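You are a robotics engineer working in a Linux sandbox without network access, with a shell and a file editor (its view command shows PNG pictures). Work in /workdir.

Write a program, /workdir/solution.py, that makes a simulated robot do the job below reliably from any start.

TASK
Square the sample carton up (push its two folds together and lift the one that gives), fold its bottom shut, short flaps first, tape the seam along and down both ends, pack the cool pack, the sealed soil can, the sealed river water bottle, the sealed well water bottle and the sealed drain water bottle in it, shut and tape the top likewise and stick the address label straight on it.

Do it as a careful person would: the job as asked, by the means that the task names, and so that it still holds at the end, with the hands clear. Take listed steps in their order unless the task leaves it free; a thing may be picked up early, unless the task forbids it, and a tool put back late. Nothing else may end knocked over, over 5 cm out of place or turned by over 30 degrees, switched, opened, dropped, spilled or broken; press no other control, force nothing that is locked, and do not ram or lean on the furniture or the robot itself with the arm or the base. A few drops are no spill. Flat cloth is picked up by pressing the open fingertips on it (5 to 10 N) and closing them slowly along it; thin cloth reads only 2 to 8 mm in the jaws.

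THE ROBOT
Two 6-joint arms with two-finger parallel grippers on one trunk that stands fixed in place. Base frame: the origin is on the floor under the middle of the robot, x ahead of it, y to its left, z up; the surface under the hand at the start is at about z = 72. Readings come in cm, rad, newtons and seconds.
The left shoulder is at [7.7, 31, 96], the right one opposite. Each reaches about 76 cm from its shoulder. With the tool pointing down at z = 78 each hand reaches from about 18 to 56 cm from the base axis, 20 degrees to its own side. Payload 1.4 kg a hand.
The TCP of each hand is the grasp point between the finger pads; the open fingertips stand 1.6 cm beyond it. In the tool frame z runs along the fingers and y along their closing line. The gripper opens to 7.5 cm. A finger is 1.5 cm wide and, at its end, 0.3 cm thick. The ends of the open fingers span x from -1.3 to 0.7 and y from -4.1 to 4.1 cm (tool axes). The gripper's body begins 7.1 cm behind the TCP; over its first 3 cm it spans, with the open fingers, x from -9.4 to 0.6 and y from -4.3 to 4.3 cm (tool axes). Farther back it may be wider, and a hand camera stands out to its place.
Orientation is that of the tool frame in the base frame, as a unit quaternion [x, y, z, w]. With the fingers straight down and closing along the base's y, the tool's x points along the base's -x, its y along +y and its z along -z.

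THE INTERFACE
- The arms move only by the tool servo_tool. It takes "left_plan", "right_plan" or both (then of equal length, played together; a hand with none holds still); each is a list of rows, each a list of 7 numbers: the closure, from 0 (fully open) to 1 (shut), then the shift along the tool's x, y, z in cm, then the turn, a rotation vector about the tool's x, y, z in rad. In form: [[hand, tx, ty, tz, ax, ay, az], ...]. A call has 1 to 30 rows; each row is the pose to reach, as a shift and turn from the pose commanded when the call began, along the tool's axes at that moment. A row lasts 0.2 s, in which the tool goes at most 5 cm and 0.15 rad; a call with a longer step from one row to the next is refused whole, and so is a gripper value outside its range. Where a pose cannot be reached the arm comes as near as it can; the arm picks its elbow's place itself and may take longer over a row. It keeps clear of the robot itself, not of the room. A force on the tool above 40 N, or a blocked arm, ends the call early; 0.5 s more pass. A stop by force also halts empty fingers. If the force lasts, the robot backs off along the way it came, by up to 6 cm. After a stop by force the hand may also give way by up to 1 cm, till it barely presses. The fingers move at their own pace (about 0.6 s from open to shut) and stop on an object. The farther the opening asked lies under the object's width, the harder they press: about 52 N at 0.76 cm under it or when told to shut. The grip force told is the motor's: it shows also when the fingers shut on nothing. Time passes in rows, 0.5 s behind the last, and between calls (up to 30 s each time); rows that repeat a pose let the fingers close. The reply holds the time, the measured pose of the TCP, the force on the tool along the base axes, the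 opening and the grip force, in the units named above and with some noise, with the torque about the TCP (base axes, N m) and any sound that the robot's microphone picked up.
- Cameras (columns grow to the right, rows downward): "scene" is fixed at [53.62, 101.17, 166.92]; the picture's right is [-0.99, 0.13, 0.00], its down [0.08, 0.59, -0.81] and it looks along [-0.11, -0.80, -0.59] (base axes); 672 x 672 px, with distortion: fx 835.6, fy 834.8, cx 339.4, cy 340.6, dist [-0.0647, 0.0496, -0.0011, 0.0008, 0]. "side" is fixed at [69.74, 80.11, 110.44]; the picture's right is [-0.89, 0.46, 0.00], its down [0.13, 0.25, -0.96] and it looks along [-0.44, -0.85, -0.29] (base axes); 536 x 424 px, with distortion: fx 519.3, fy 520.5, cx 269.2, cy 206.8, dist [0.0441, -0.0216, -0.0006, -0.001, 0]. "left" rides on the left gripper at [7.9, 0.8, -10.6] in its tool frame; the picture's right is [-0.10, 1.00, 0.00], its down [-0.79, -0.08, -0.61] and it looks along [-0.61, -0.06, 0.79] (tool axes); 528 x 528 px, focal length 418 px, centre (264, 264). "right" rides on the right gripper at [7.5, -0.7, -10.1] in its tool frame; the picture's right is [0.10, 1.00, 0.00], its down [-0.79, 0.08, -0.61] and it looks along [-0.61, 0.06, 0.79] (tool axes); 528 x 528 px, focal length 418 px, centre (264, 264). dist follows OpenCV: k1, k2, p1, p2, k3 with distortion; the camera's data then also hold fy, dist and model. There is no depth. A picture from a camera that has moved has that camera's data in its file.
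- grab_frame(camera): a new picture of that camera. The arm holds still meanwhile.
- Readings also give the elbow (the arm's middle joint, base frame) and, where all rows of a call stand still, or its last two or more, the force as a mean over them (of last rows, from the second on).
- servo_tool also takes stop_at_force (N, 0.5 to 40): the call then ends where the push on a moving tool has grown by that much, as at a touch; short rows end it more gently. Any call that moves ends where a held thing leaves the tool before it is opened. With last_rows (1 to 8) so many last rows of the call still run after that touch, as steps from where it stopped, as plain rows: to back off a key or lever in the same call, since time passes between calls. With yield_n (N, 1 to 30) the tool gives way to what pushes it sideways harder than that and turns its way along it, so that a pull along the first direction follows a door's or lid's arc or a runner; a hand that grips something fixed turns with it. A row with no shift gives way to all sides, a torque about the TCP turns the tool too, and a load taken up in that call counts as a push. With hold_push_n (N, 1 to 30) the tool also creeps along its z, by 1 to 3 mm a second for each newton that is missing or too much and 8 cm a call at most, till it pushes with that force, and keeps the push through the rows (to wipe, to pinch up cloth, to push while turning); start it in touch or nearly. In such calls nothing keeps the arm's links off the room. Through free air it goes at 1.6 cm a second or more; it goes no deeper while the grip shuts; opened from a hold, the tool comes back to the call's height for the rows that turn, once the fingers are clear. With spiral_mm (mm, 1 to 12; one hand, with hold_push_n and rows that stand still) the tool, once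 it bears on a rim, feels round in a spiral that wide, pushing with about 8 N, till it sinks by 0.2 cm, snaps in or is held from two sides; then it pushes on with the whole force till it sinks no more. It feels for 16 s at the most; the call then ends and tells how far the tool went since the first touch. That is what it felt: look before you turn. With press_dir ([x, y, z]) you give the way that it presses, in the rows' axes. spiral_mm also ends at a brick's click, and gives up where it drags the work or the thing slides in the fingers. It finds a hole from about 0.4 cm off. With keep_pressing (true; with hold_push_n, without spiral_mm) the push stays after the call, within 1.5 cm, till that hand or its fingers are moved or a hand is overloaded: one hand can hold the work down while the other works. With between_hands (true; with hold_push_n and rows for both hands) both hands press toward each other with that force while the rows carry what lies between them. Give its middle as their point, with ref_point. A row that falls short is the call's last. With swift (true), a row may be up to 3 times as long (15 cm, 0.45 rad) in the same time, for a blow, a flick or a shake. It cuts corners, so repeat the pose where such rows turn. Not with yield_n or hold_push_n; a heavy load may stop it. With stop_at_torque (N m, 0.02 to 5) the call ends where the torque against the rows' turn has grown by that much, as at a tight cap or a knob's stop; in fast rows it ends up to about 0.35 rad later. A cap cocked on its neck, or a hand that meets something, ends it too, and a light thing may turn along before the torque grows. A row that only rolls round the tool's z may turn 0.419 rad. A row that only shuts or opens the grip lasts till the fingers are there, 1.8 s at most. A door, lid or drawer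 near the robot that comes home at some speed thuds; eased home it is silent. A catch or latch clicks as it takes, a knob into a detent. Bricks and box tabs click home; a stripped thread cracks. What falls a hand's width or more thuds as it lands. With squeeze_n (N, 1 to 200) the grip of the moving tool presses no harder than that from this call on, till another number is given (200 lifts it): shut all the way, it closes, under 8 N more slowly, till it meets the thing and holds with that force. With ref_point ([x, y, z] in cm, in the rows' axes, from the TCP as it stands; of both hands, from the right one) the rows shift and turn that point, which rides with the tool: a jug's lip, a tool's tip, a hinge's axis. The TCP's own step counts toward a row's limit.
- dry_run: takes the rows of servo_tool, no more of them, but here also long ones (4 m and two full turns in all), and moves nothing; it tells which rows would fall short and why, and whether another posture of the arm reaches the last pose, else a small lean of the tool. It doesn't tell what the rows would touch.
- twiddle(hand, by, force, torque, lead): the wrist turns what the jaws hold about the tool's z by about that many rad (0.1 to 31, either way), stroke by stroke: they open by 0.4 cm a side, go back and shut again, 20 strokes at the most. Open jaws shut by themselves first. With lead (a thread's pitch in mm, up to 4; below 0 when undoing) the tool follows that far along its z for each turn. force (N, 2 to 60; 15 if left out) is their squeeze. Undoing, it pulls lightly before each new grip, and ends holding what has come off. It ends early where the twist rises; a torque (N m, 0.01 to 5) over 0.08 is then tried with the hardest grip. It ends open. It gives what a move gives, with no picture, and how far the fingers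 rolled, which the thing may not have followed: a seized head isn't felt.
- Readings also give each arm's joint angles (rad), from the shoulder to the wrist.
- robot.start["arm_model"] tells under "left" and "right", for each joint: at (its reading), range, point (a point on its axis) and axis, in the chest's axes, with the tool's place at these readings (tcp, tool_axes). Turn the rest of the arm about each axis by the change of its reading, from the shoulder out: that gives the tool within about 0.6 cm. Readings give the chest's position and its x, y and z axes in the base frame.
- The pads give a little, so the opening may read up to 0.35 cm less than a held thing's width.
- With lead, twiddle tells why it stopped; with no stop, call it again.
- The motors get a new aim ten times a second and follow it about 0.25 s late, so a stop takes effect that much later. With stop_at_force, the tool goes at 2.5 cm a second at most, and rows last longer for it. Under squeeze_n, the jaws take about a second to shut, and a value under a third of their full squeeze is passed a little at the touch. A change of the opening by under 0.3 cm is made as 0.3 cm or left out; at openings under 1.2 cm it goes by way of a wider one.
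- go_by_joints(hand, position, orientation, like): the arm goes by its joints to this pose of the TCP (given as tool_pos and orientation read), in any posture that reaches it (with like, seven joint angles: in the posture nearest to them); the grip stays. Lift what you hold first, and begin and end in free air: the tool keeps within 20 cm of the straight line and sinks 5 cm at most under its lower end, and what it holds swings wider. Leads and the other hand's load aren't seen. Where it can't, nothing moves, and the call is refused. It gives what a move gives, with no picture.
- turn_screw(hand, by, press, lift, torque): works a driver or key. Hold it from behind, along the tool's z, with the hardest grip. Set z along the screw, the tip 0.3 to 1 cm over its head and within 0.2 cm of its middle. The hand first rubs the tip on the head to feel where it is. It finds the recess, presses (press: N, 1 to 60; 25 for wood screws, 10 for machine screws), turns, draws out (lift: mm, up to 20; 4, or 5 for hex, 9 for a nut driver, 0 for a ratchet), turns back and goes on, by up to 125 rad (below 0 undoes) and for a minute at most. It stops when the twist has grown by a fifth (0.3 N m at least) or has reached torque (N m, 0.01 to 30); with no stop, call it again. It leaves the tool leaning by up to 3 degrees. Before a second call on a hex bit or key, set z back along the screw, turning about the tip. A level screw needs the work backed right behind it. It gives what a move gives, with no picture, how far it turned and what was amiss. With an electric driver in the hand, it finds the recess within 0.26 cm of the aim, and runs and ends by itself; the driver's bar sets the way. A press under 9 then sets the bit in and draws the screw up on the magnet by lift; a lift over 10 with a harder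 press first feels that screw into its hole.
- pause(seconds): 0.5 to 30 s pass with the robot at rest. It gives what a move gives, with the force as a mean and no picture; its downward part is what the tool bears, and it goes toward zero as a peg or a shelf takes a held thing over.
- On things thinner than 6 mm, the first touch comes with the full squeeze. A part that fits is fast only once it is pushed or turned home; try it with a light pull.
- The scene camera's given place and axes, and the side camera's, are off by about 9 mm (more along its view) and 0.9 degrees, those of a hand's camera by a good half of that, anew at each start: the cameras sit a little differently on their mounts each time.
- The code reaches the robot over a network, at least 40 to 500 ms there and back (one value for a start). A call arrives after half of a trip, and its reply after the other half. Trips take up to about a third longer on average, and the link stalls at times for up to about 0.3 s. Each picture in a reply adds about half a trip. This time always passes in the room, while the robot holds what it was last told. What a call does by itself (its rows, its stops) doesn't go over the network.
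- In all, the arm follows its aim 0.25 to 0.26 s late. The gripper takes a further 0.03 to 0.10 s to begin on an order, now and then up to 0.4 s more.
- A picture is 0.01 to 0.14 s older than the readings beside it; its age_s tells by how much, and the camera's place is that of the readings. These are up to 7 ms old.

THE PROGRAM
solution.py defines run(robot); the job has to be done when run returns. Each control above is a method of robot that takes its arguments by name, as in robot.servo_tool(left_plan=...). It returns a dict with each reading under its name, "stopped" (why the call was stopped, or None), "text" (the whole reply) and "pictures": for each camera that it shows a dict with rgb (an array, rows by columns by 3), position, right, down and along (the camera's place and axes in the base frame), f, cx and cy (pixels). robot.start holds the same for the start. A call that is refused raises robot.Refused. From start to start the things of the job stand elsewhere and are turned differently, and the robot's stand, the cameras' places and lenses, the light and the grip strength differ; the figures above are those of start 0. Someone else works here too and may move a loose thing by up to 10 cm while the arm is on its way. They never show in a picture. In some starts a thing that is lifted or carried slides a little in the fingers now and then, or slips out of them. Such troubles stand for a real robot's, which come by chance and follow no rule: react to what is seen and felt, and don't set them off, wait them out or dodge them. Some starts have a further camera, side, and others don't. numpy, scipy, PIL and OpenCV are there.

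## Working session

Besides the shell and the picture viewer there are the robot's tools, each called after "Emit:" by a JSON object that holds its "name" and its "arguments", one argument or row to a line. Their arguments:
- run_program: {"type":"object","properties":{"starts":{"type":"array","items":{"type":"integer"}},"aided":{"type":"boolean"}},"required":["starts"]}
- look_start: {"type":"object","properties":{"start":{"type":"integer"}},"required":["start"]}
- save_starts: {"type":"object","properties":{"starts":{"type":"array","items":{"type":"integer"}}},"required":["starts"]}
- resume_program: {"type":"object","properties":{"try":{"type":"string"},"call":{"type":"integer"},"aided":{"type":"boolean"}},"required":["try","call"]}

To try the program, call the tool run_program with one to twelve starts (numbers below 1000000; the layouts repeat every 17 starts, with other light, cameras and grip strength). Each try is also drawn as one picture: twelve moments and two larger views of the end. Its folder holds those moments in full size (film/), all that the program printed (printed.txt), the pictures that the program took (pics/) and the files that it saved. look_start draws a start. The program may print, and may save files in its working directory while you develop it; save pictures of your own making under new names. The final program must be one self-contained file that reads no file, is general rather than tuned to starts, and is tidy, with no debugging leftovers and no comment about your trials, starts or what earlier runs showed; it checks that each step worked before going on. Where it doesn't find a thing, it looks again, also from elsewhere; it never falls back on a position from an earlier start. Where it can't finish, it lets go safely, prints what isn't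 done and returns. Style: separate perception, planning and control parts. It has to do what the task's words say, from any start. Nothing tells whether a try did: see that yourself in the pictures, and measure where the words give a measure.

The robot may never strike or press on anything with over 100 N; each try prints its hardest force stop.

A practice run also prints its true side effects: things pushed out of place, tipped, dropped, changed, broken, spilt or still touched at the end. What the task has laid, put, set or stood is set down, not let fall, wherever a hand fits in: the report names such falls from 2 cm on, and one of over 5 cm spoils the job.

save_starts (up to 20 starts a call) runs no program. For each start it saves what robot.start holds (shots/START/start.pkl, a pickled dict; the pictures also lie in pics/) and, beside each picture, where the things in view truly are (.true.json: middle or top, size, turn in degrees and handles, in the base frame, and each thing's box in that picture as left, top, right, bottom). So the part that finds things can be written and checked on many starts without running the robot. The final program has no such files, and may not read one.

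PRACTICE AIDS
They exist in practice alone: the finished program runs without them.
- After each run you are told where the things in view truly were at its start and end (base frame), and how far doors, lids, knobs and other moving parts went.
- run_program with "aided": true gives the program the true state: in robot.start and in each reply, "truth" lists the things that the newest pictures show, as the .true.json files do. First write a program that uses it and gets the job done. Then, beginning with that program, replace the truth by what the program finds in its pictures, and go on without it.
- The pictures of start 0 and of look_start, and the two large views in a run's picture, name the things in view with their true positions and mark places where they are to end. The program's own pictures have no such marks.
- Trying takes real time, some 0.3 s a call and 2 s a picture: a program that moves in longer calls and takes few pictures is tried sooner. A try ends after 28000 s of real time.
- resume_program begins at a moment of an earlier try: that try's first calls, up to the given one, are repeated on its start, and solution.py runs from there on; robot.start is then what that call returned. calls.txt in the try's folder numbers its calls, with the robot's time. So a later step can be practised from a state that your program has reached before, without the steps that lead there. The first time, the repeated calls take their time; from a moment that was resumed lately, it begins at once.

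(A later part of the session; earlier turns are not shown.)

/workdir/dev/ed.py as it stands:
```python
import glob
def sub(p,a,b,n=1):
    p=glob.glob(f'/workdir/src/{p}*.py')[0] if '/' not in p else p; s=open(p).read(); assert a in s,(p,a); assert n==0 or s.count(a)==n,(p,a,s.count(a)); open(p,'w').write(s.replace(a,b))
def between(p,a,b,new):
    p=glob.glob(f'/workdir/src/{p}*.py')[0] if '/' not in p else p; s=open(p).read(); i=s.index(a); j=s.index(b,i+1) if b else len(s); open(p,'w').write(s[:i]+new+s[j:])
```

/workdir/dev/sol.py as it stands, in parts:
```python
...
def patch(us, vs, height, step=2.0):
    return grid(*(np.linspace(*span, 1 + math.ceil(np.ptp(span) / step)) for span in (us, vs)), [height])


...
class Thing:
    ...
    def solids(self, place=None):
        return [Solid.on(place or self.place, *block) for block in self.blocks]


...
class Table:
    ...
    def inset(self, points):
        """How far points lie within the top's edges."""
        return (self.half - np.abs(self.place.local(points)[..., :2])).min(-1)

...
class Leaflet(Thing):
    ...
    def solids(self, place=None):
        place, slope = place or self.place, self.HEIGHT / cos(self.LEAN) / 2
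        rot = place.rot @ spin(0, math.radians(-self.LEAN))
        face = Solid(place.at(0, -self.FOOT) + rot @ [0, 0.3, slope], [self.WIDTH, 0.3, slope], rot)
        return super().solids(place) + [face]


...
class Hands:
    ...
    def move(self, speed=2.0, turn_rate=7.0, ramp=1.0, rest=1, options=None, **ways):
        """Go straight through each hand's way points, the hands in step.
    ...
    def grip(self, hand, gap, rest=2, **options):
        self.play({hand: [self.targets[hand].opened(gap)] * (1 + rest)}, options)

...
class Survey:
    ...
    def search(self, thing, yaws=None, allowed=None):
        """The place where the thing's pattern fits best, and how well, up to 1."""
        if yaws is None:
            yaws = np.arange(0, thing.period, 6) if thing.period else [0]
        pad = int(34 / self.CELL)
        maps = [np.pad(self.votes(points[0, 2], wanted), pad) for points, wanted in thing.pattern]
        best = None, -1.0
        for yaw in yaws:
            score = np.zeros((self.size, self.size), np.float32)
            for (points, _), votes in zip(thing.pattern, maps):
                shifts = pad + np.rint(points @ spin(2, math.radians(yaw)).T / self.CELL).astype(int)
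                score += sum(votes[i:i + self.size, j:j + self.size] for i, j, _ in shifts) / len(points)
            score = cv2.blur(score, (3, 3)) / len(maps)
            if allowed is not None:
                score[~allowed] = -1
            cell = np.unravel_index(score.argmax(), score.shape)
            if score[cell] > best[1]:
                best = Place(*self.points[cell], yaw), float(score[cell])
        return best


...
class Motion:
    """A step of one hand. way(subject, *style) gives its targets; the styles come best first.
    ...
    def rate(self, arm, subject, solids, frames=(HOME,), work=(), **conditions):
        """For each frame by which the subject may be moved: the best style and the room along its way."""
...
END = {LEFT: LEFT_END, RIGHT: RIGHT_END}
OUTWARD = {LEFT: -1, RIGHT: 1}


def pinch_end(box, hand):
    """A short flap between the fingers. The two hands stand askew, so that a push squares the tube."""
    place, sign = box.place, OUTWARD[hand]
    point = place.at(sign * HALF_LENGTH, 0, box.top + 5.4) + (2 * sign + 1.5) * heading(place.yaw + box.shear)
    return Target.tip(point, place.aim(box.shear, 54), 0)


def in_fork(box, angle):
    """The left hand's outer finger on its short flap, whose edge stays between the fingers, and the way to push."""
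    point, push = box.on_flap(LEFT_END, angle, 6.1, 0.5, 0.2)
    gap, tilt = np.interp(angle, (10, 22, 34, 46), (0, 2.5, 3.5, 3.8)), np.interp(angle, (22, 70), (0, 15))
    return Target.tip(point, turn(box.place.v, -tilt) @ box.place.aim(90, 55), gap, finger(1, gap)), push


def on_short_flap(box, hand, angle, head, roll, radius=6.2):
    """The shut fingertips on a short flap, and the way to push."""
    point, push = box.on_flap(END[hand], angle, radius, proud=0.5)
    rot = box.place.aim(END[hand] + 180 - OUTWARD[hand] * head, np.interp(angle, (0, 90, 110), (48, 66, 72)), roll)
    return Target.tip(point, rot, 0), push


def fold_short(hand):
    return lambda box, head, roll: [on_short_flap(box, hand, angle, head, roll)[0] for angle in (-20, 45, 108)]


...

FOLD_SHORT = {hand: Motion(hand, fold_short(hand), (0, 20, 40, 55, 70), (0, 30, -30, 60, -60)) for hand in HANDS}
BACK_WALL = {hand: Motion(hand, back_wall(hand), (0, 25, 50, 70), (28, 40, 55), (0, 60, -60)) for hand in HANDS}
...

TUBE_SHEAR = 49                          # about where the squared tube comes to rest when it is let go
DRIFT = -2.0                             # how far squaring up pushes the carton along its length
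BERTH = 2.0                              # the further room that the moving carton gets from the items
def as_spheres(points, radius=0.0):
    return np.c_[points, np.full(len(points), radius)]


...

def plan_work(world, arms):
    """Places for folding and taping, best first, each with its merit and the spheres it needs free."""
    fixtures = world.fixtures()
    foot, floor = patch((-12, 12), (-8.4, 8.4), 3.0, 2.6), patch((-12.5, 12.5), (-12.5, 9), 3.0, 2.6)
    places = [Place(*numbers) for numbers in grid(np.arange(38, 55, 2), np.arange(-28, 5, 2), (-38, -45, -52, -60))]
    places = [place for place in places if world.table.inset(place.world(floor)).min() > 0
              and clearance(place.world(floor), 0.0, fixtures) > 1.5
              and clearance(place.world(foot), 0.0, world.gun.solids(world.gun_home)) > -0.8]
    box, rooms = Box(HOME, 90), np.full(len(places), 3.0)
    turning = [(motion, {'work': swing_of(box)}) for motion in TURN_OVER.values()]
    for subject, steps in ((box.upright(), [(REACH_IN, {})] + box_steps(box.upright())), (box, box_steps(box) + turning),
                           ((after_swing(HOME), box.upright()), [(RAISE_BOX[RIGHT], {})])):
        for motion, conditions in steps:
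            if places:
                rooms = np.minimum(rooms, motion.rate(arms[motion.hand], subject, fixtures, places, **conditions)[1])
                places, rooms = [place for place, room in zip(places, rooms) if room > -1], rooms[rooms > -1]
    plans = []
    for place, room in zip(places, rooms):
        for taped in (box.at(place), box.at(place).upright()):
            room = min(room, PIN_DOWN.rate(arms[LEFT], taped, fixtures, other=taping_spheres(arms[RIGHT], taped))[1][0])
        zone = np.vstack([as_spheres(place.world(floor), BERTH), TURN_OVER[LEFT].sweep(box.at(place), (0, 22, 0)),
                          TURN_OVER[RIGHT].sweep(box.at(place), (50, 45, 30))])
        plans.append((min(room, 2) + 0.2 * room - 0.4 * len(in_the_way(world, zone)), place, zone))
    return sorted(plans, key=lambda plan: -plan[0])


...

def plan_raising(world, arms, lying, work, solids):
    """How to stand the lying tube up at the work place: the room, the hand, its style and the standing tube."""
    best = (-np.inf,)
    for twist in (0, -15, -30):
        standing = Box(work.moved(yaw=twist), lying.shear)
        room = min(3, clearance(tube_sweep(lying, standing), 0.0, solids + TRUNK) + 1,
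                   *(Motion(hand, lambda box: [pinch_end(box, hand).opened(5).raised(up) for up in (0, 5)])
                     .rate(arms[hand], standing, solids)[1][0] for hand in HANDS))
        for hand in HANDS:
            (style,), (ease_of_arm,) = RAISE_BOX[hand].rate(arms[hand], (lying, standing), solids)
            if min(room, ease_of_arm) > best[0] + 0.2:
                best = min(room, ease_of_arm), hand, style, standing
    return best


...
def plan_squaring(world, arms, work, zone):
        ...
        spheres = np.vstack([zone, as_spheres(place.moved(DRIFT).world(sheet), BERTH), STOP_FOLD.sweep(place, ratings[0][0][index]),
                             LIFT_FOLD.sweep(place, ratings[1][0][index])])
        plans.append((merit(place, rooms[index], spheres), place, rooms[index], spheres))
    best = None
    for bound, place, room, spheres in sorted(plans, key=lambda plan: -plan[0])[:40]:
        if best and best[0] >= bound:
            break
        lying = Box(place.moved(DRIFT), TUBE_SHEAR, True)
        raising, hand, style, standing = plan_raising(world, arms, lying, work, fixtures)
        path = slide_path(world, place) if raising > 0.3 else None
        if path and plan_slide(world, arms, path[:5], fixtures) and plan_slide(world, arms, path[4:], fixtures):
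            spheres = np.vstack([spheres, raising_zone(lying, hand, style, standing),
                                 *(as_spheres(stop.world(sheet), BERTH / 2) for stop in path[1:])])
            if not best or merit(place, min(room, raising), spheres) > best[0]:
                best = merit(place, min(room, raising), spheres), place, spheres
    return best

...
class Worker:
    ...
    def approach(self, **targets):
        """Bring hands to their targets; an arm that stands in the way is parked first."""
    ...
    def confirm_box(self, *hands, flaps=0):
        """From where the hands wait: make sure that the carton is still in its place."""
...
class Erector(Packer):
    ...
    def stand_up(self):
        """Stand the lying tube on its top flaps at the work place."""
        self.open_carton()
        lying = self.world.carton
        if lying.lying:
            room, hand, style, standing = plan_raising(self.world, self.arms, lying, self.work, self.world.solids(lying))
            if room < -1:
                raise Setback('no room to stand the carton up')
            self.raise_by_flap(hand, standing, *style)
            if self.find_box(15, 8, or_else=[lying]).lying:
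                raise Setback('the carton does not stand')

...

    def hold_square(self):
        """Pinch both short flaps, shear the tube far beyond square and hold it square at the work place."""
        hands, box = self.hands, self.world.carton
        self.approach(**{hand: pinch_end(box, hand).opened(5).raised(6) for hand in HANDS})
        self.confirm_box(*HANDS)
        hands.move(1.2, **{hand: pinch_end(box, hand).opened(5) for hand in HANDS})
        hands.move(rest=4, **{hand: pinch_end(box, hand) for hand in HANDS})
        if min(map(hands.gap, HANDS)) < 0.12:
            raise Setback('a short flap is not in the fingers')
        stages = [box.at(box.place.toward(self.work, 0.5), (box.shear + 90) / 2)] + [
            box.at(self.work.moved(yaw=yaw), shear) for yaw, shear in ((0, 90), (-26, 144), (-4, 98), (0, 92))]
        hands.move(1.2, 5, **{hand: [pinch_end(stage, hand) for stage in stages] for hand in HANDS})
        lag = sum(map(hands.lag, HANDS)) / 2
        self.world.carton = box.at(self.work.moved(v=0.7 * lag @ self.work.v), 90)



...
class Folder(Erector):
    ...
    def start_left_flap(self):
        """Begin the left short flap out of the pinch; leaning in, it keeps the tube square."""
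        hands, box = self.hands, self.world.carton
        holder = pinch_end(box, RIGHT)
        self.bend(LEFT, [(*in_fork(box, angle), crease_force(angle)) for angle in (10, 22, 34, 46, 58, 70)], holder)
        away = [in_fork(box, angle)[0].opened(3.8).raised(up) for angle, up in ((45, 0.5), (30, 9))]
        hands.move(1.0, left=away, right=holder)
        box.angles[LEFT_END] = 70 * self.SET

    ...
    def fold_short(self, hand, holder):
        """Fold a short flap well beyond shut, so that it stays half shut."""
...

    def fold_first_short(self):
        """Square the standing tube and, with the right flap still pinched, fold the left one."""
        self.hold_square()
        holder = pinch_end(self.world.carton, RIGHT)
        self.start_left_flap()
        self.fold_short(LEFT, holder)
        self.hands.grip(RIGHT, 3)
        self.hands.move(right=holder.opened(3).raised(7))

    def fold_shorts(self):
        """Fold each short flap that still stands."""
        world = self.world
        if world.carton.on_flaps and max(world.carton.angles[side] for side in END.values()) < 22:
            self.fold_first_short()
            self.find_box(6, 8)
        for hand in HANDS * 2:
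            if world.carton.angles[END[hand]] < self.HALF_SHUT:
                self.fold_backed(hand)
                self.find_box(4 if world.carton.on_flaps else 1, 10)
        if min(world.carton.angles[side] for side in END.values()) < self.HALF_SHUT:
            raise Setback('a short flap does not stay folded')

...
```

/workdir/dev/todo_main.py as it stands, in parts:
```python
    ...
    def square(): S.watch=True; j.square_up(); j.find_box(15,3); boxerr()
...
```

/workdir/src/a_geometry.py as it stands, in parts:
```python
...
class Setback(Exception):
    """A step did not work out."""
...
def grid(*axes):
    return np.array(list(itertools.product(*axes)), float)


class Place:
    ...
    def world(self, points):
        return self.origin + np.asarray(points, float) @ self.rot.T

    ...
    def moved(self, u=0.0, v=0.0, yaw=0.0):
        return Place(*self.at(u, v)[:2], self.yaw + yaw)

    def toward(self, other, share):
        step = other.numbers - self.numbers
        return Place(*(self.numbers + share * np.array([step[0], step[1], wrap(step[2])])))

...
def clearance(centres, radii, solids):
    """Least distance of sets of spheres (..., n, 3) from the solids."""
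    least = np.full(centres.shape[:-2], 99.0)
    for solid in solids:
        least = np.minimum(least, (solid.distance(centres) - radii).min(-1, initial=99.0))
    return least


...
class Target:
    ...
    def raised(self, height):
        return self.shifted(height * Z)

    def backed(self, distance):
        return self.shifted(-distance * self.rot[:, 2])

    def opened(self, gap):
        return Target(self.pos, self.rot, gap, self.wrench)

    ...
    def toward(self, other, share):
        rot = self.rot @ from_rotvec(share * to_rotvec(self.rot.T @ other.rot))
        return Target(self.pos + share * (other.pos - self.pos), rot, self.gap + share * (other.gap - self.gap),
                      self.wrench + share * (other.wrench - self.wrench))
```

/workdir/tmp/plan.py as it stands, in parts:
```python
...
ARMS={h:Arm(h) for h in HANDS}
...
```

```bash
cd /workdir/dev; python3 - <<'E'
from ed import *
sub('f_',"""def on_short_flap(""",'''def leave_fork(box):
    return [in_fork(box, angle)[0].opened(3.8).raised(up) for angle, up in ((45, 0.5), (30, 7))]


def hold_square(hand):
    def way(box):
        pinches = [pinch_end(box.at(shear=TUBE_SHEAR), hand), pinch_end(box, hand)]
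        fork = [in_fork(box, angle)[0] for angle in (22, 70)] + leave_fork(box)
        return [pinches[0].opened(5).backed(PINCH_HOVER)] + pinches + (fork if hand == LEFT else [])
    return way


def on_short_flap(''')
sub('f_',"""FOLD_SHORT = {""","""HOLD_SQUARE = {hand: Motion(hand, hold_square(hand)) for hand in HANDS}
FOLD_SHORT = {""")
sub('f_',"""OUTWARD = {LEFT: -1, RIGHT: 1}
""","""OUTWARD = {LEFT: -1, RIGHT: 1}
TUBE_SHEAR = 52                          # about where the squared tube comes to rest when it is let go
PINCH_HOVER = 5.5
""")
sub('g_layout',"""TUBE_SHEAR = 49                          # about where the squared tube comes to rest when it is let go
""","")
sub('g_layout',"""def plan_work(world, arms):""",'''def plan_holding(world, arms, work):
    """Where both hands can hold the tube square, near the work place, and how much room they have there."""
    box, fixtures, floor = Box(HOME, 90), world.fixtures(), patch((-12, 12), (-8.4, 8.4), 3.0, 2.6)
    swings = grid((0, -8, -16, -24, -32), (0, -3))
    places = [work.moved(shift - HALF_LENGTH, yaw=swing).moved(HALF_LENGTH) for swing, shift in swings]
    rooms = np.min([motion.rate(arms[motion.hand], box, fixtures, places)[1]
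                    for motion in (*HOLD_SQUARE.values(), FOLD_SHORT[LEFT])]
                   + [[min(world.table.inset(place.world(floor)).min() + 1, clearance(place.world(floor), 0.0, fixtures))
                       for place in places]], 0)
    best = (np.minimum(rooms, 2.5) + swings @ [0.03, 0.08]).argmax()
    return places[best], rooms[best]


def plan_work(world, arms):''')
sub('g_layout',"""        zone = np.vstack([as_spheres(place.world(floor), BERTH), TURN_OVER""","""        holding, room_there = plan_holding(world, arms, place)
        room = min(room, room_there)
        zone = np.vstack([as_spheres(place.world(floor), BERTH), as_spheres(holding.world(foot), BERTH), TURN_OVER""")
sub('g_layout','''    best = (-np.inf,)
    for twist in (0, -15, -30):
        standing = Box(work.moved(yaw=twist), lying.shear)
''','''    best = (-np.inf,)
    for twist in (0, -15, 12, -30):
        standing = Box(place.moved(yaw=twist), lying.shear)
''')
sub('g_layout','''def plan_raising(world, arms, lying, work, solids):
    """How to stand the lying tube up at the work place: the room''','''def plan_raising(arms, lying, place, solids):
    """How to stand the lying tube up at a place: the room''')
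sub('g_layout',"[pinch_end(box, hand).opened(5).raised(up) for up in (0, 5)]","[pinch_end(box, hand).opened(5).backed(off) for off in (0, PINCH_HOVER)]")
sub('g_layout',"plan_raising(world, arms, lying, work, fixtures)","plan_raising(arms, lying, holding, fixtures)")
sub('g_layout',"""    best = None
    for bound, place""","""    best, (holding, _) = None, plan_holding(world, arms, work)
    for bound, place""")
sub('l_',"plan_raising(self.world, self.arms, lying, self.work, self.world.solids(lying))","plan_raising(self.arms, lying, self.holding_place(), self.world.solids(lying))")
between('l_',"    def hold_square(self):",None,'''    def holding_place(self):
        return plan_holding(self.world, self.arms, self.work)[0]

    def hold_square(self):
        """Pinch both short flaps and pull the tube square."""
        hands, box, place = self.hands, self.world.carton, self.holding_place()
        self.approach(**{hand: pinch_end(box, hand).opened(5).backed(PINCH_HOVER) for hand in HANDS})
        self.confirm_box(*HANDS)
        hands.move(1.2, **{hand: pinch_end(box, hand).opened(5) for hand in HANDS})
        hands.move(rest=4, **{hand: pinch_end(box, hand) for hand in HANDS})
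        if min(map(hands.gap, HANDS)) < 0.12:
            raise Setback('a short flap is not in the fingers')
        stages = [box.at(box.place.toward(place, 0.5), (box.shear + 90) / 2), box.at(place, 90),
                  box.at(place.moved(yaw=-8), 100), box.at(place, 92)]
        hands.move(1.2, 5, **{hand: [pinch_end(stage, hand) for stage in stages] for hand in HANDS})
        lag = sum(map(hands.lag, HANDS)) / 2
        self.world.carton = box.at(place.moved(v=0.7 * lag @ place.v), 90)
''')
sub('m_',"""        away = [in_fork(box, angle)[0].opened(3.8).raised(up) for angle, up in ((45, 0.5), (30, 9))]
        hands.move(1.0, left=away, right=holder)
""","""        hands.move(1.0, left=leave_fork(box), right=holder)
""")
between('m_',"    def fold_first_short(self):","    def fold_shorts(",'''    def fold_first_short(self):
        """Square the standing tube, fold its left flap and lead it by the right one to the work place."""
        self.hold_square()
        hands, box = self.hands, self.world.carton
        self.start_left_flap()
        self.fold_short(LEFT, pinch_end(box, RIGHT))
        self.world.carton = box.at(self.work)
        holder = pinch_end(self.world.carton, RIGHT)
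        hands.move(0.8, 3, rest=2, right=[pinch_end(box.at(box.place.toward(self.work, 0.5)), RIGHT), holder])
        hands.grip(RIGHT, 3)
        hands.move(right=holder.opened(3).raised(7))

''')
E
./build; cd ../tmp; cat p4.py
```

```text
from plan import *
res={}
for n in map(int,sys.argv[1:]):
    w=world_of(n); w.gun_home=w.gun.place; t0=time.time(); arm=ARMS[RIGHT]
    def stage():
        g=staging_places(w,arm)
        if not g: print(n,'no staging',end=' '); return
        try: hold,path=plan_gun_shift(w,arm,*g)
        except Setback as e: print(n,e,end=' '); return
        w.gun.place=path[-1]
        print(n,'t%.0f gun'%(time.time()-t0),GUN_HOLDS.index(hold),path[-1].numbers-path[0].numbers,'%.1f %.1f'%(room_at_gun(arm,hold,path,w.solids(w.gun)).min(),room_to_lift(arm,path[-1:],w.solids(w.gun))[0]),end=' '); return 1
    staged=stage()
    t0=time.time(); P=plan_work(w,ARMS); t1=time.time()
    try:
        F,W,zone=plan_layout(w,ARMS); L=Box(F.moved(DRIFT),TUBE_SHEAR,True); r=plan_raising(w,ARMS,L,W,w.fixtures()); s=plan_slide(w,ARMS,slide_path(w,F),w.fixtures()); s=(0,s and round(norm(s[LEFT][0].pos-s[RIGHT][0].pos)))
        print('t%.0f %.0f'%(t1-t0,time.time()-t1),len(P),'%.1f'%P[0][0],'W',W.numbers,'F',F.moved(8).numbers,'sq',[(m.rate(ARMS[m.hand],F,w.fixtures())[0][0],round(m.rate(ARMS[m.hand],F,w.fixtures())[1][0],1).item()) for m in (STOP_FOLD,LIFT_FOLD)],'up %.1f'%r[0],r[1:3],r[3].place.yaw,'slide',s[1:],len(in_the_way(w,zone))); res[n]=(F,W,zone,w.gun.place)
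        if not staged: w.carton=Box(W,90); w.items=[]; stage(); print()
    except Setback as e: print(e,len(P),P and (P[0][0],P[0][1].numbers))
    pickle.dump(res,open(f'lay_{sys.argv[1]}.pkl','wb'))
```

```bash
cd /workdir; grep -B9 -m1 "flap is not in" runs/108_start14/log.txt | cut -c1-150; echo; grep -B5 -A3 -m1 "Setback while trying to make" runs/108_start2/log.txt | cut -c1-170; echo;  grep -B7 -A3 -m1 "Trying again" runs/108_start2/log.txt | cut -c1-150; echo; grep -B6 -A12 -m1 "to stand it up: stop" runs/108_start2/log.txt | cut -c1-150
```

```text
#139 look_at:2268 R 26,-19,105 e-0.2,-0.2,-0.0 a0 g7.5 
   box  [ 40.9  -4.6 -94.6  46.2  -0.1  -1.7  -0.8  -0.8] err [-0.8 -0.1 -0.6  0.2 -0.1 -1.7 -0.8 -0.8] (np.float64(0.9314641744548287), 2)
   off
== checkpoint 140 3 square the carton up  cpu=3 t=384
#142 approach:2227 R 27,-11,91 e-0.1,-0.1,-0.0 a0 g6.9 
#145 raise_by_flap:2647 R 46,-13,96 e-0.1,-0.1,0.0 a0 g2.3 
   T [46.3, -5.2, 72.2] yaw -90 tilt 0 | Bw=131 Lw=49 Rw=49
#146 raise_by_flap:2647 R 48,-13,97 e-0.0,-0.1,0.1 a0 g1.7 
#147 raise_by_flap:2648 R 48,-13,97 e-0.0,-0.1,0.1 a0 g0.0 
Setback while trying to stand it up: the flap is not in the fingers

#62 grasp_gun:2842 R 4,-61,73 e-0.3,-0.6,2.4 a2 g4.4 
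#63 grasp_gun:2843 R 4,-61,73 e-0.3,-0.4,2.1 a2 g4.4 
#64 grasp_gun:2844 R 4,-61,73 e-0.4,-0.1,2.0 a2 g2.2 
#65 shift_gun:2857 R 4,-55,73 e-0.7,-3.2,2.3 a6 g2.2 
#66 release_gun:2851 R 4,-55,73 e-1.0,-3.3,1.8 a7 g4.4 STOP stopped in row 1 (right hand): the force on the tool passed its limit at 40 N (the reading
Setback while trying to make room: stopped in row 1 (right hand): the force on the tool passed its limit at 40 N (the readings are from after the stop); the commanded pos
#68 let_go:3149 L 36,52,111 e-0.1,0.1,-0.2 a0 g7.5 | R 3,-58,74 e0.6,-0.3,-0.2 a2 g4.4 
#69 withdraw:2233 R 3,-58,74 e0.7,-0.5,-0.2 a2 g6.0 
#70 withdraw:2241 R 4,-58,79 e0.6,-0.5,-0.7 a2 g6.0 

   find tape gun [ 11.  -56.5 357.3] err [0.3 0.1 0.3] [0.68, 0.6]
carry cool pack right 48 0.0 16 [ 66. -26.  72.] 40 1.7 True
#84 take_item:2430 R 45,1,81 e0.1,-0.8,-0.6 a2 g7.0 
#85 take_item:2430 R 45,1,81 e0.0,-0.2,-0.2 a0 g7.0 
#87 take_item:2436 R 48,2,73 e1.2,0.2,1.4 a2 g7.0 
#88 take_item:2437 R 48,2,73 e0.9,0.3,1.1 a2 g7.0 
#89 take_item:2438 R 48,2,73 e-0.2,-0.2,-0.5 a0 g0.0 
Trying again: the cool pack is not in the fingers
#90 regain:2475 R 48,2,73 e0.4,-2.5,-0.2 a5 g6.9 
#91 regain:2476 R 48,2,83 e-0.7,-0.3,-1.5 a2 g7.0 
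#93 look_at:2268 L 44,13,90 e-0.2,-0.3,-0.1 a0 g7.5 

#192 raise_by_flap:2647 R 48,-22,97 e-0.2,-0.5,1.3 a1 g1.7 
   T [49.7, -16.1, 79.8] yaw -89 tilt 37 |
#193 raise_by_flap:2648 R 48,-22,97 e-0.1,-0.6,1.3 a2 g0.3 
   T [49.9, -16.2, 80.1] yaw -89 tilt 38 | Bw=130 Lw=50
#194 raise_by_flap:2652 R 45,-17,96 e-2.9,-2.2,2.9 a7 g0.0 STOP stopped in row 16 (right hand): the held thing left the tool; the commanded pose is no
   T [43.2, -16.6, 72.2] yaw -63 tilt 0 | Bw=143 Lw=37
Setback while trying to stand it up: stopped in row 16 (right hand): the held thing left the tool; the commanded pose is now the measured one
#196 let_go:3149 L 37,51,111 e0.3,0.0,-0.3 a0 g0.0 | R 42,-19,99 e0.1,0.3,0.2 a1 g0.0 
#197 withdraw:2233 R 42,-19,99 e0.2,0.3,0.2 a1 g1.6 
#198 withdraw:2241 R 40,-18,103 e0.1,0.4,0.5 a2 g1.6 
#199 withdraw:2233 L 37,51,111 e0.2,0.1,-0.3 a0 g1.6 
#200 park:2218 R 37,-51,111 e-0.1,0.0,-0.0 a0 g1.6 
#202 look_at:2268 R 26,-20,115 e-0.1,0.1,0.1 a1 g7.5 
   box  [ 42.9 -16.9 -64.1  35.    6.    1.4   2.3  -8.3] err [-0.3 -0.3 -1.1 -1.8  6.   1.4  2.3 -8.3] (np.float64(0.784841075794621), 2)
#205 approach:2227 R 34,-31,89 e0.1,0.2,-0.2 a0 g5.6 
#208 raise_by_flap:2647 R 52,-23,95 e0.0,0.0,0.0 a1 g0.9 
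   T [48.5, -15.6, 79.6] yaw -53 tilt 36 | Bw=134 Lw=46
#209 raise_by_flap:2648 R 52,-23,95 e0.5,-0.1,0.4 a1 g0.3 
   T [47.8, -14.2, 81.1] yaw -60 tilt 42 | Bb=-4 Bw=141 Lw=39
```

```bash
cd /workdir; ls; wc -l src/*.py; cat dev/build; cat tmp/p4.py; cat tmp/plan.py
```

```text
dev
pics
runs
shots
solution.py
src
start0
tmp
   221 src/a_geometry.py
   129 src/b_robot.py
   249 src/b_things.py
   209 src/c_control.py
   435 src/d_perception.py
   178 src/e_planning.py
   367 src/f_motions.py
    75 src/g_gun.py
   203 src/g_layout.py
   139 src/h_items.py
   245 src/j_worker.py
    98 src/k_items.py
   154 src/l_erect.py
   159 src/m_fold.py
   157 src/n_tape.py
    55 src/o_turn.py
    65 src/p_label.py
    85 src/z_job.py
  3223 total
#!/bin/bash
# builds dev/sol.py from src; "build final" also writes solution.py
cat /workdir/src/[a-z]_*.py > /workdir/dev/sol.py
if [ "$1" = final ]; then cp /workdir/dev/sol.py /workdir/solution.py; else cp /workdir/dev/stub.py /workdir/solution.py; fi
python3 -m py_compile /workdir/dev/sol.py
python3 /workdir/dev/dups.py
from plan import *
res={}
for n in map(int,sys.argv[1:]):
    w=world_of(n); w.gun_home=w.gun.place; t0=time.time(); arm=ARMS[RIGHT]
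    def stage():
        g=staging_places(w,arm)
        if not g: print(n,'no staging',end=' '); return
        try: hold,path=plan_gun_shift(w,arm,*g)
        except Setback as e: print(n,e,end=' '); return
        w.gun.place=path[-1]
        print(n,'t%.0f gun'%(time.time()-t0),GUN_HOLDS.index(hold),path[-1].numbers-path[0].numbers,'%.1f %.1f'%(room_at_gun(arm,hold,path,w.solids(w.gun)).min(),room_to_lift(arm,path[-1:],w.solids(w.gun))[0]),end=' '); return 1
    staged=stage()
    t0=time.time(); P=plan_work(w,ARMS); t1=time.time()
    try:
        F,W,zone=plan_layout(w,ARMS); L=Box(F.moved(DRIFT),TUBE_SHEAR,True); r=plan_raising(w,ARMS,L,W,w.fixtures()); s=plan_slide(w,ARMS,slide_path(w,F),w.fixtures()); s=(0,s and round(norm(s[LEFT][0].pos-s[RIGHT][0].pos)))
        print('t%.0f %.0f'%(t1-t0,time.time()-t1),len(P),'%.1f'%P[0][0],'W',W.numbers,'F',F.moved(8).numbers,'sq',[(m.rate(ARMS[m.hand],F,w.fixtures())[0][0],round(m.rate(ARMS[m.hand],F,w.fixtures())[1][0],1).item()) for m in (STOP_FOLD,LIFT_FOLD)],'up %.1f'%r[0],r[1:3],r[3].place.yaw,'slide',s[1:],len(in_the_way(w,zone))); res[n]=(F,W,zone,w.gun.place)
        if not staged: w.carton=Box(W,90); w.items=[]; stage(); print()
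    except Setback as e: print(e,len(P),P and (P[0][0],P[0][1].numbers))
    pickle.dump(res,open(f'lay_{sys.argv[1]}.pkl','wb'))
import sys,glob,pickle,time; sys.path.insert(0,'/workdir/dev')
from sol import *
np.set_printoptions(precision=1,suppress=True,linewidth=220)
short=lambda n:n.replace('sample ','').replace('sealed ','').replace('red ','').replace('carton leaflet','leaflet')
ARMS={h:Arm(h) for h in HANDS}
def world_of(n):
    T={short(k):v for k,v in pickle.load(open(glob.glob(f'/workdir/runs/05[23]_start{n}/data.pkl')[0],'rb'))[2].items()}; w=World()
    for t in w.things():
        if t.name in T: t.place=Place(*T[t.name]['centre'][:2],T[t.name]['yaw'])
    tb=Place(*w.gun.place.origin[:2],round((w.gun.place.yaw-10)/45)*45).moved(8.35,35); w.table=Table(tb,np.array([32,55])); w.leaflet.place=tb.moved(20.1,-25.4,-90)
    return w
def why(h,t,solids=(),work=(),other=None,held=None,tag=''):
    arm=ARMS[h]; q,lee=arm.solve(t.pos,t.rot); S=arm.spheres(q,t.gap); o,r=S[PAST_TIP],RADII[PAST_TIP]; d={'ik':20*lee,'trunk':trunk_clearance(S)-1.5,'table':((o[:,2]-r-72)/TAPER).min()}
    if len(solids): d['solids']=clearance(S,RADII,solids)
    if len(work):
        m=np.array([(s.distance(o)-r)/TAPER for s in work]); i,k=np.unravel_index(m.argmin(),m.shape); k=PAST_TIP[k]; d[f'work{i}@{HAND[k,:3] if k<len(HAND) else k}']=m.min()
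    if other is not None: d['other']=separation(S,RADII,*other)
    d['all']=room_left(arm,q,t.gap,solids,other,() if held is None else held)
    print('   ',tag,{k:round(float(v),1) for k,v in d.items() if v<3},np.degrees(q).round())
```

```bash
cd /workdir; cat src/g_layout.py
```

```text
# ---- where to work

DRIFT = -2.0                             # how far squaring up pushes the carton along its length
BERTH = 2.0                              # the further room that the moving carton gets from the items


def as_spheres(points, radius=0.0):
    return np.c_[points, np.full(len(points), radius)]


def room_for(spheres, solids):
    return float(clearance(spheres[:, :3], spheres[:, 3], solids))


def in_the_way(world, zone):
    return [item for item in world.items if room_for(zone, item.solids()) < 1.1]


def all_but_flap(box, side):
    return [panel for index, panel in enumerate(box.panels()) if index != 2 * SIDES.index(side) + 1]


def box_steps(box):
    """The motions at a standing box, each with what it has to keep clear of."""
    steps = [(motion, {}) for motion in (SKI_ON, *ROLL_LONG.values(), *SHUT_LONG.values())]
    steps += [(TAPE_SEAM, {'held': HELD_GUN.spheres})]
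    for hand in HANDS:
        steps += [(FOLD_SHORT[hand], {'work': all_but_flap(box, END[hand])}), (BACK_WALL[hand], {'work': box.panels()})]
    return steps


def plan_holding(world, arms, work):
    """Where both hands can hold the tube square, near the work place, and how much room they have there."""
    box, fixtures, floor = Box(HOME, 90), world.fixtures(), patch((-12, 12), (-8.4, 8.4), 3.0, 2.6)
    swings = grid((0, -8, -16, -24, -32), (0, -3))
    places = [work.moved(shift - HALF_LENGTH, yaw=swing).moved(HALF_LENGTH) for swing, shift in swings]
    rooms = np.min([motion.rate(arms[motion.hand], box, fixtures, places)[1]
                    for motion in (*HOLD_SQUARE.values(), FOLD_SHORT[LEFT])]
                   + [[min(world.table.inset(place.world(floor)).min() + 1, clearance(place.world(floor), 0.0, fixtures))
                       for place in places]], 0)
    best = (np.minimum(rooms, 2.5) + swings @ [0.03, 0.08]).argmax()
    return places[best], rooms[best]


def plan_work(world, arms):
    """Places for folding and taping, best first, each with its merit and the spheres it needs free."""
    fixtures = world.fixtures()
    foot, floor = patch((-12, 12), (-8.4, 8.4), 3.0, 2.6), patch((-12.5, 12.5), (-12.5, 9), 3.0, 2.6)
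    places = [Place(*numbers) for numbers in grid(np.arange(38, 55, 2), np.arange(-28, 5, 2), (-38, -45, -52, -60))]
    places = [place for place in places if world.table.inset(place.world(floor)).min() > 0
              and clearance(place.world(floor), 0.0, fixtures) > 1.5
              and clearance(place.world(foot), 0.0, world.gun.solids(world.gun_home)) > -0.8]
    box, rooms = Box(HOME, 90), np.full(len(places), 3.0)
    turning = [(motion, {'work': swing_of(box)}) for motion in TURN_OVER.values()]
    for subject, steps in ((box.upright(), [(REACH_IN, {})] + box_steps(box.upright())), (box, box_steps(box) + turning),
                           ((after_swing(HOME), box.upright()), [(RAISE_BOX[RIGHT], {})])):
        for motion, conditions in steps:
            if places:
                rooms = np.minimum(rooms, motion.rate(arms[motion.hand], subject, fixtures, places, **conditions)[1])
                places, rooms = [place for place, room in zip(places, rooms) if room > -1], rooms[rooms > -1]
    plans = []
    for place, room in zip(places, rooms):
        for taped in (box.at(place), box.at(place).upright()):
            room = min(room, PIN_DOWN.rate(arms[LEFT], taped, fixtures, other=taping_spheres(arms[RIGHT], taped))[1][0])
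        holding, room_there = plan_holding(world, arms, place)
        room = min(room, room_there)
        zone = np.vstack([as_spheres(place.world(floor), BERTH), as_spheres(holding.world(foot), BERTH), TURN_OVER[LEFT].sweep(box.at(place), (0, 22, 0)),
                          TURN_OVER[RIGHT].sweep(box.at(place), (50, 45, 30))])
        plans.append((min(room, 2) + 0.2 * room - 0.4 * len(in_the_way(world, zone)), place, zone))
    return sorted(plans, key=lambda plan: -plan[0])


def slide_path(world, goal):
    """Places for the flat carton on its way to a goal, or None."""
    start, outline = world.carton.place.moved(8), border((-19.6, 19.6), (-FLAT_SIDE, FLAT_SIDE), 0.6)
    end, best = goal.moved(8), (0.1, None)
    for early, bulge in itertools.product((1, 2, 0.5), (ZERO, 5 * start.v, -5 * start.v, -5 * start.u)):
        middles = [Place(*(start.toward(end, share).origin + 4 * share * (1 - share) * bulge)[:2],
                         start.toward(end, share ** early).yaw) for share in np.linspace(0, 1, 9)]
        rooms = clearance(np.array([middle.world(outline) for middle in middles]), 0.0, world.fixtures() + TRUNK)
        room = min(1.5, (rooms + np.linspace(1, 0, 9) ** 4)[1:].min())
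        if room > best[0] + 0.2 and world.table.inset(np.array([middle.origin for middle in middles])).min() > 5:
            best = room, [middle.moved(-8) for middle in middles]
    return best[1]


def plan_slide(world, arms, places, solids):
    """The ways of two fingertips, far apart, that press on the flat carton and lead it through these places."""
    spots = grid(np.arange(-9, 27, 7), (-10.5, 0, 10.5), [1.0])
    tips, styles = np.stack([place.world(spots) for place in places], 1), grid((0, 30, -30), (70, 55), (0, 60, -60))
    spot, rooms, rots, spheres = np.arange(len(spots)).repeat(3), {}, {}, {}
    for hand, arm in arms.items():
        head, dip, roll = styles.T[:, None, :, None]
        rot = aim(bearing(tips - arm.base)[:, None] + head, dip, roll)
        room = ease(arm, (tips[:, None] - rot @ TIP)[:, :, ::2], rot[:, :, ::2], 0, solids).min(-1)
        merit = np.minimum(room, 3) - np.linspace(0, 0.3, len(styles))
        style = (merit.reshape(len(spots), 3, -1).argmax(-1) + np.arange(3) * len(styles) // 3).ravel()
        rots[hand], rooms[hand] = rot[spot, style], np.minimum(room[spot, style], world.table.inset(tips).min(1)[spot])
        spheres[hand] = arm.spheres(arm.solve(tips[spot] - rots[hand] @ TIP, rots[hand])[0][:, ::4])
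    room, span = np.minimum(rooms[LEFT][:, None], rooms[RIGHT]), norm(spots[spot][:, None] - spots[spot])
    left, right = np.nonzero((room > 0.3) & (span > 12))
    room = np.minimum(room[left, right], separation(spheres[LEFT][left], WIDE_RADII, spheres[RIGHT][right], WIDE_RADII).min(-1) - 2)
    if not np.any(room > 0.3):
        return None
    best = np.where(room > 0.3, np.minimum(room, 2.5) + np.minimum(span[left, right], 26) / 6, 0).argmax()
    return {hand: [Target.tip(tip, rot, 0) for tip, rot in zip(tips[spot[index]], rots[hand][index])]
            for hand, index in ((LEFT, left[best]), (RIGHT, right[best]))}


def tube_sweep(lying, standing):
    """Points of the tube on its way from lying to standing."""
    corners = lying.place.local(np.vstack(lying.pieces())) - FLAT_SIDE * Y
    corners = np.vstack([corners, (corners[:, None] + corners[::5]).reshape(-1, 3)[::7] / 2])
    stages = [(lying, 0, 0), (lying, 24, 0)] + carry_stages(lying, standing)
    return np.vstack([box.place.world(corners @ spin(0, math.radians(tilt)) + FLAT_SIDE * Y)
                      for box, tilt, _ in stages + [(stages[-1][0], 90, 0)]])


def plan_raising(arms, lying, place, solids):
    """How to stand the lying tube up at a place: the room, the hand, its style and the standing tube."""
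    best = (-np.inf,)
    for twist in (0, -15, 12, -30):
        standing = Box(place.moved(yaw=twist), lying.shear)
        room = min(3, clearance(tube_sweep(lying, standing), 0.0, solids + TRUNK) + 1,
                   *(Motion(hand, lambda box: [pinch_end(box, hand).opened(5).backed(off) for off in (0, PINCH_HOVER)])
                     .rate(arms[hand], standing, solids)[1][0] for hand in HANDS))
        for hand in HANDS:
            (style,), (ease_of_arm,) = RAISE_BOX[hand].rate(arms[hand], (lying, standing), solids)
            if min(room, ease_of_arm) > best[0] + 0.2:
                best = min(room, ease_of_arm), hand, style, standing
    return best


def raising_zone(lying, hand, style, standing):
    return np.vstack([as_spheres(tube_sweep(lying, standing), BERTH), FORK_FLAP[hand].sweep(lying, style)])


def plan_squaring(world, arms, work, zone):
    """The place for squaring the carton up, with its merit and all spheres that have to be free."""
    fixtures, sheet = world.fixtures(), patch(FLAT_ENDS, (-FLAT_SIDE, FLAT_SIDE), 0.6, 3.0)
    tips = np.array([[FLAT_ENDS[0] - 3, 0, 0], [FLAT_ENDS[1] + 3, 0, 0], [0, FLAT_SIDE, 0]])
    places = [world.carton.place] + [Place(*numbers).moved(-8) for numbers in grid(
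        np.arange(28, 54, 1.5), np.arange(-32, 16, 2), np.arange(-135, -44, 6))]
    places = [place for place in places if world.table.inset(place.world(tips)).min() > 2
              and world.table.inset(place.world(sheet)).min() > -6 and place.world(sheet)[:, 0].min() > 16.7
              and clearance(place.world(sheet), 0.0, fixtures) > 1]
    if not places:
        return None
    ratings = [motion.rate(arms[motion.hand], HOME, fixtures, places) for motion in (STOP_FOLD, LIFT_FOLD)]
    rooms = np.minimum(np.minimum(ratings[0][1], ratings[1][1]), np.maximum(
        *(FORK_FLAP[hand].rate(arms[hand], Box(HOME.moved(DRIFT), TUBE_SHEAR, True), fixtures, places)[1] for hand in HANDS)))

    def merit(place, room, spheres):
        return (min(room, 2) + 0.2 * min(room, 3) - 0.4 * len(in_the_way(world, spheres))
                - place.distance(work) / 60 + 0.4 * (place is world.carton.place))

    plans = []
    for index in np.flatnonzero(rooms > 0.3):
        place = places[index]
        spheres = np.vstack([zone, as_spheres(place.moved(DRIFT).world(sheet), BERTH), STOP_FOLD.sweep(place, ratings[0][0][index]),
                             LIFT_FOLD.sweep(place, ratings[1][0][index])])
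        plans.append((merit(place, rooms[index], spheres), place, rooms[index], spheres))
    best, (holding, _) = None, plan_holding(world, arms, work)
    for bound, place, room, spheres in sorted(plans, key=lambda plan: -plan[0])[:40]:
        if best and best[0] >= bound:
            break
        lying = Box(place.moved(DRIFT), TUBE_SHEAR, True)
        raising, hand, style, standing = plan_raising(arms, lying, holding, fixtures)
        path = slide_path(world, place) if raising > 0.3 else None
        if path and plan_slide(world, arms, path[:5], fixtures) and plan_slide(world, arms, path[4:], fixtures):
            spheres = np.vstack([spheres, raising_zone(lying, hand, style, standing),
                                 *(as_spheres(stop.world(sheet), BERTH / 2) for stop in path[1:])])
            if not best or merit(place, min(room, raising), spheres) > best[0]:
                best = merit(place, min(room, raising), spheres), place, spheres
    return best


def plan_layout(world, arms):
    """Where to square up, where to work, and the spheres that the items have to be clear of."""
    tried, best = [], None
    for merit, work, zone in plan_work(world, arms):
        if len(tried) < (2 if best else 6) and all(work.distance(other) > 4 for other in tried):
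            tried.append(work)
            squaring = plan_squaring(world, arms, work, zone)
            if squaring and (not best or merit + squaring[0] > best[0]):
                best = merit + squaring[0], squaring[1], work, squaring[2]
    if not best:
        raise Setback('no room to work in')
    return best[1:]




def plan_labelling(world, arms):
    """The dip at the feeder and the hold on the label that leave the most room, there and at the box."""
    box, feeder = world.carton, world.feeder

    def way(_, dip, hold):
        return peel_label(feeder.place, dip, *hold) + lay_label(box, *hold)

    motion = Motion(LEFT, way, (28, 20, 36), LABEL_HOLDS)
    (style,), (room,) = motion.rate(arms[LEFT], None, world.solids(box, feeder), work=box.solids() + feeder.solids())
    return style, room
```

```bash
cd /workdir/tmp; python3 - <<'EOF'
s=open('p4.py').read()
s=s.replace("r=plan_raising(w,ARMS,L,W,w.fixtures())","H=plan_holding(w,ARMS,W); r=plan_raising(ARMS,L,H[0],w.fixtures())").replace("'W',W.numbers,","'W',W.numbers,'H',H[0].numbers,'%.1f'%H[1],")
open('p4.py','w').write(s)
EOF
(python3 p4.py 0 1 2 3 4 5 6 7 8 > p4a.txt 2>&1 &) ; python3 p4.py 9 10 11 12 13 14 15 16 > p4b.txt 2>&1; sleep 20; cat p4a.txt p4b.txt | sed 's/np.float64//g; s/np.int64//g'
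```

```text
9 t1 gun 0 [ -0.2 -10.2  30. ] 5.8 2.9 t3 50 12 0.9 W [ 44. -16. -60.] H [ 36.2 -15.  -92. ] 2.9 F [  43.  -10. -111.] sq [((52, 30), 3.2), ((52, 30), 3.2)] up 3.0 ('right', (35, 0, -90)) -92.0 slide (30,) 0
10 no staging t3 24 13 1.0 W [ 42. -10. -60.] H [ 37.5  -8.6 -76. ] 4.0 F [  40.   -4. -105.] sq [((52, 30), 3.2), ((52, 30), 2.7)] up 2.2 ('left', (60, -25, 90)) -76.0 slide (30,) 2
10 t27 gun 14 [  8.7  -0.6 -56.2] 0.1 -4.0 
11 t2 gun 12 [-2.3 -3.3 22.5] 2.7 3.6 t8 25 42 0.5 W [ 42. -16. -60.] H [ 35.9 -14.9 -84. ] 2.4 F [ 38.5 -10.  -63. ] sq [((52, -35), 1.5), ((52, 30), 3.2)] up 1.5 ('right', (60, 25, 90)) -84.0 slide (None,) 4
12 no staging t2 12 13 1.0 W [ 42. -10. -60.] H [ 37.5  -8.6 -76. ] 4.0 F [ 41.5  -2.  -99. ] sq [((52, 30), 3.2), ((52, 42), 3.1)] up 3.0 ('left', (60, -25, 90)) -76.0 slide (26,) 2
12 t15 gun 14 [  8.7  -0.6 -56.2] 0.1 -4.0 
13 t1 gun 13 [-3.4 -4.9 37.5] 1.3 2.3 t3 17 23 1.3 W [ 42. -16. -60.] H [ 35.9 -14.9 -84. ] 2.4 F [  38.5  -10.  -105. ] sq [((52, 30), 3.2), ((52, 15), 2.3)] up 2.0 ('right', (60, 0, -90)) -114.0 slide (26,) 2
14 t1 gun 13 [-3.4 -4.9 37.5] 1.5 2.3 t5 16 38 1.3 W [ 42. -16. -60.] H [ 35.9 -14.9 -84. ] 1.7 F [  38.5  -18.  -105. ] sq [((52, 30), 3.2), ((52, 15), 2.3)] up 1.9 ('right', (60, 0, -90)) -84.0 slide (28,) 0
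15 t1 gun 0 [-2.  -0.3 15. ] 2.2 3.6 t3 40 20 1.1 W [ 44. -18. -60.] H [ 36.2 -17.  -92. ] 2.0 F [  41.5  -26.  -105. ] sq [((52, 30), 3.2), ((52, 30), 3.2)] up 3.0 ('right', (60, 0, -90)) -92.0 slide (30,) 1
16 t2 gun 0 [-1.1 -1.6  0. ] 4.9 2.6 t1 7 2 -0.7 W [ 40. -20. -60.] H [ 32.2 -19.  -92. ] 1.5 F [ 38.5 -16.  -99. ] sq [((52, 30), 3.2), ((52, 30), 3.2)] up 1.5 ('right', (60, 0, -90)) -92.0 slide (23,) 3
```

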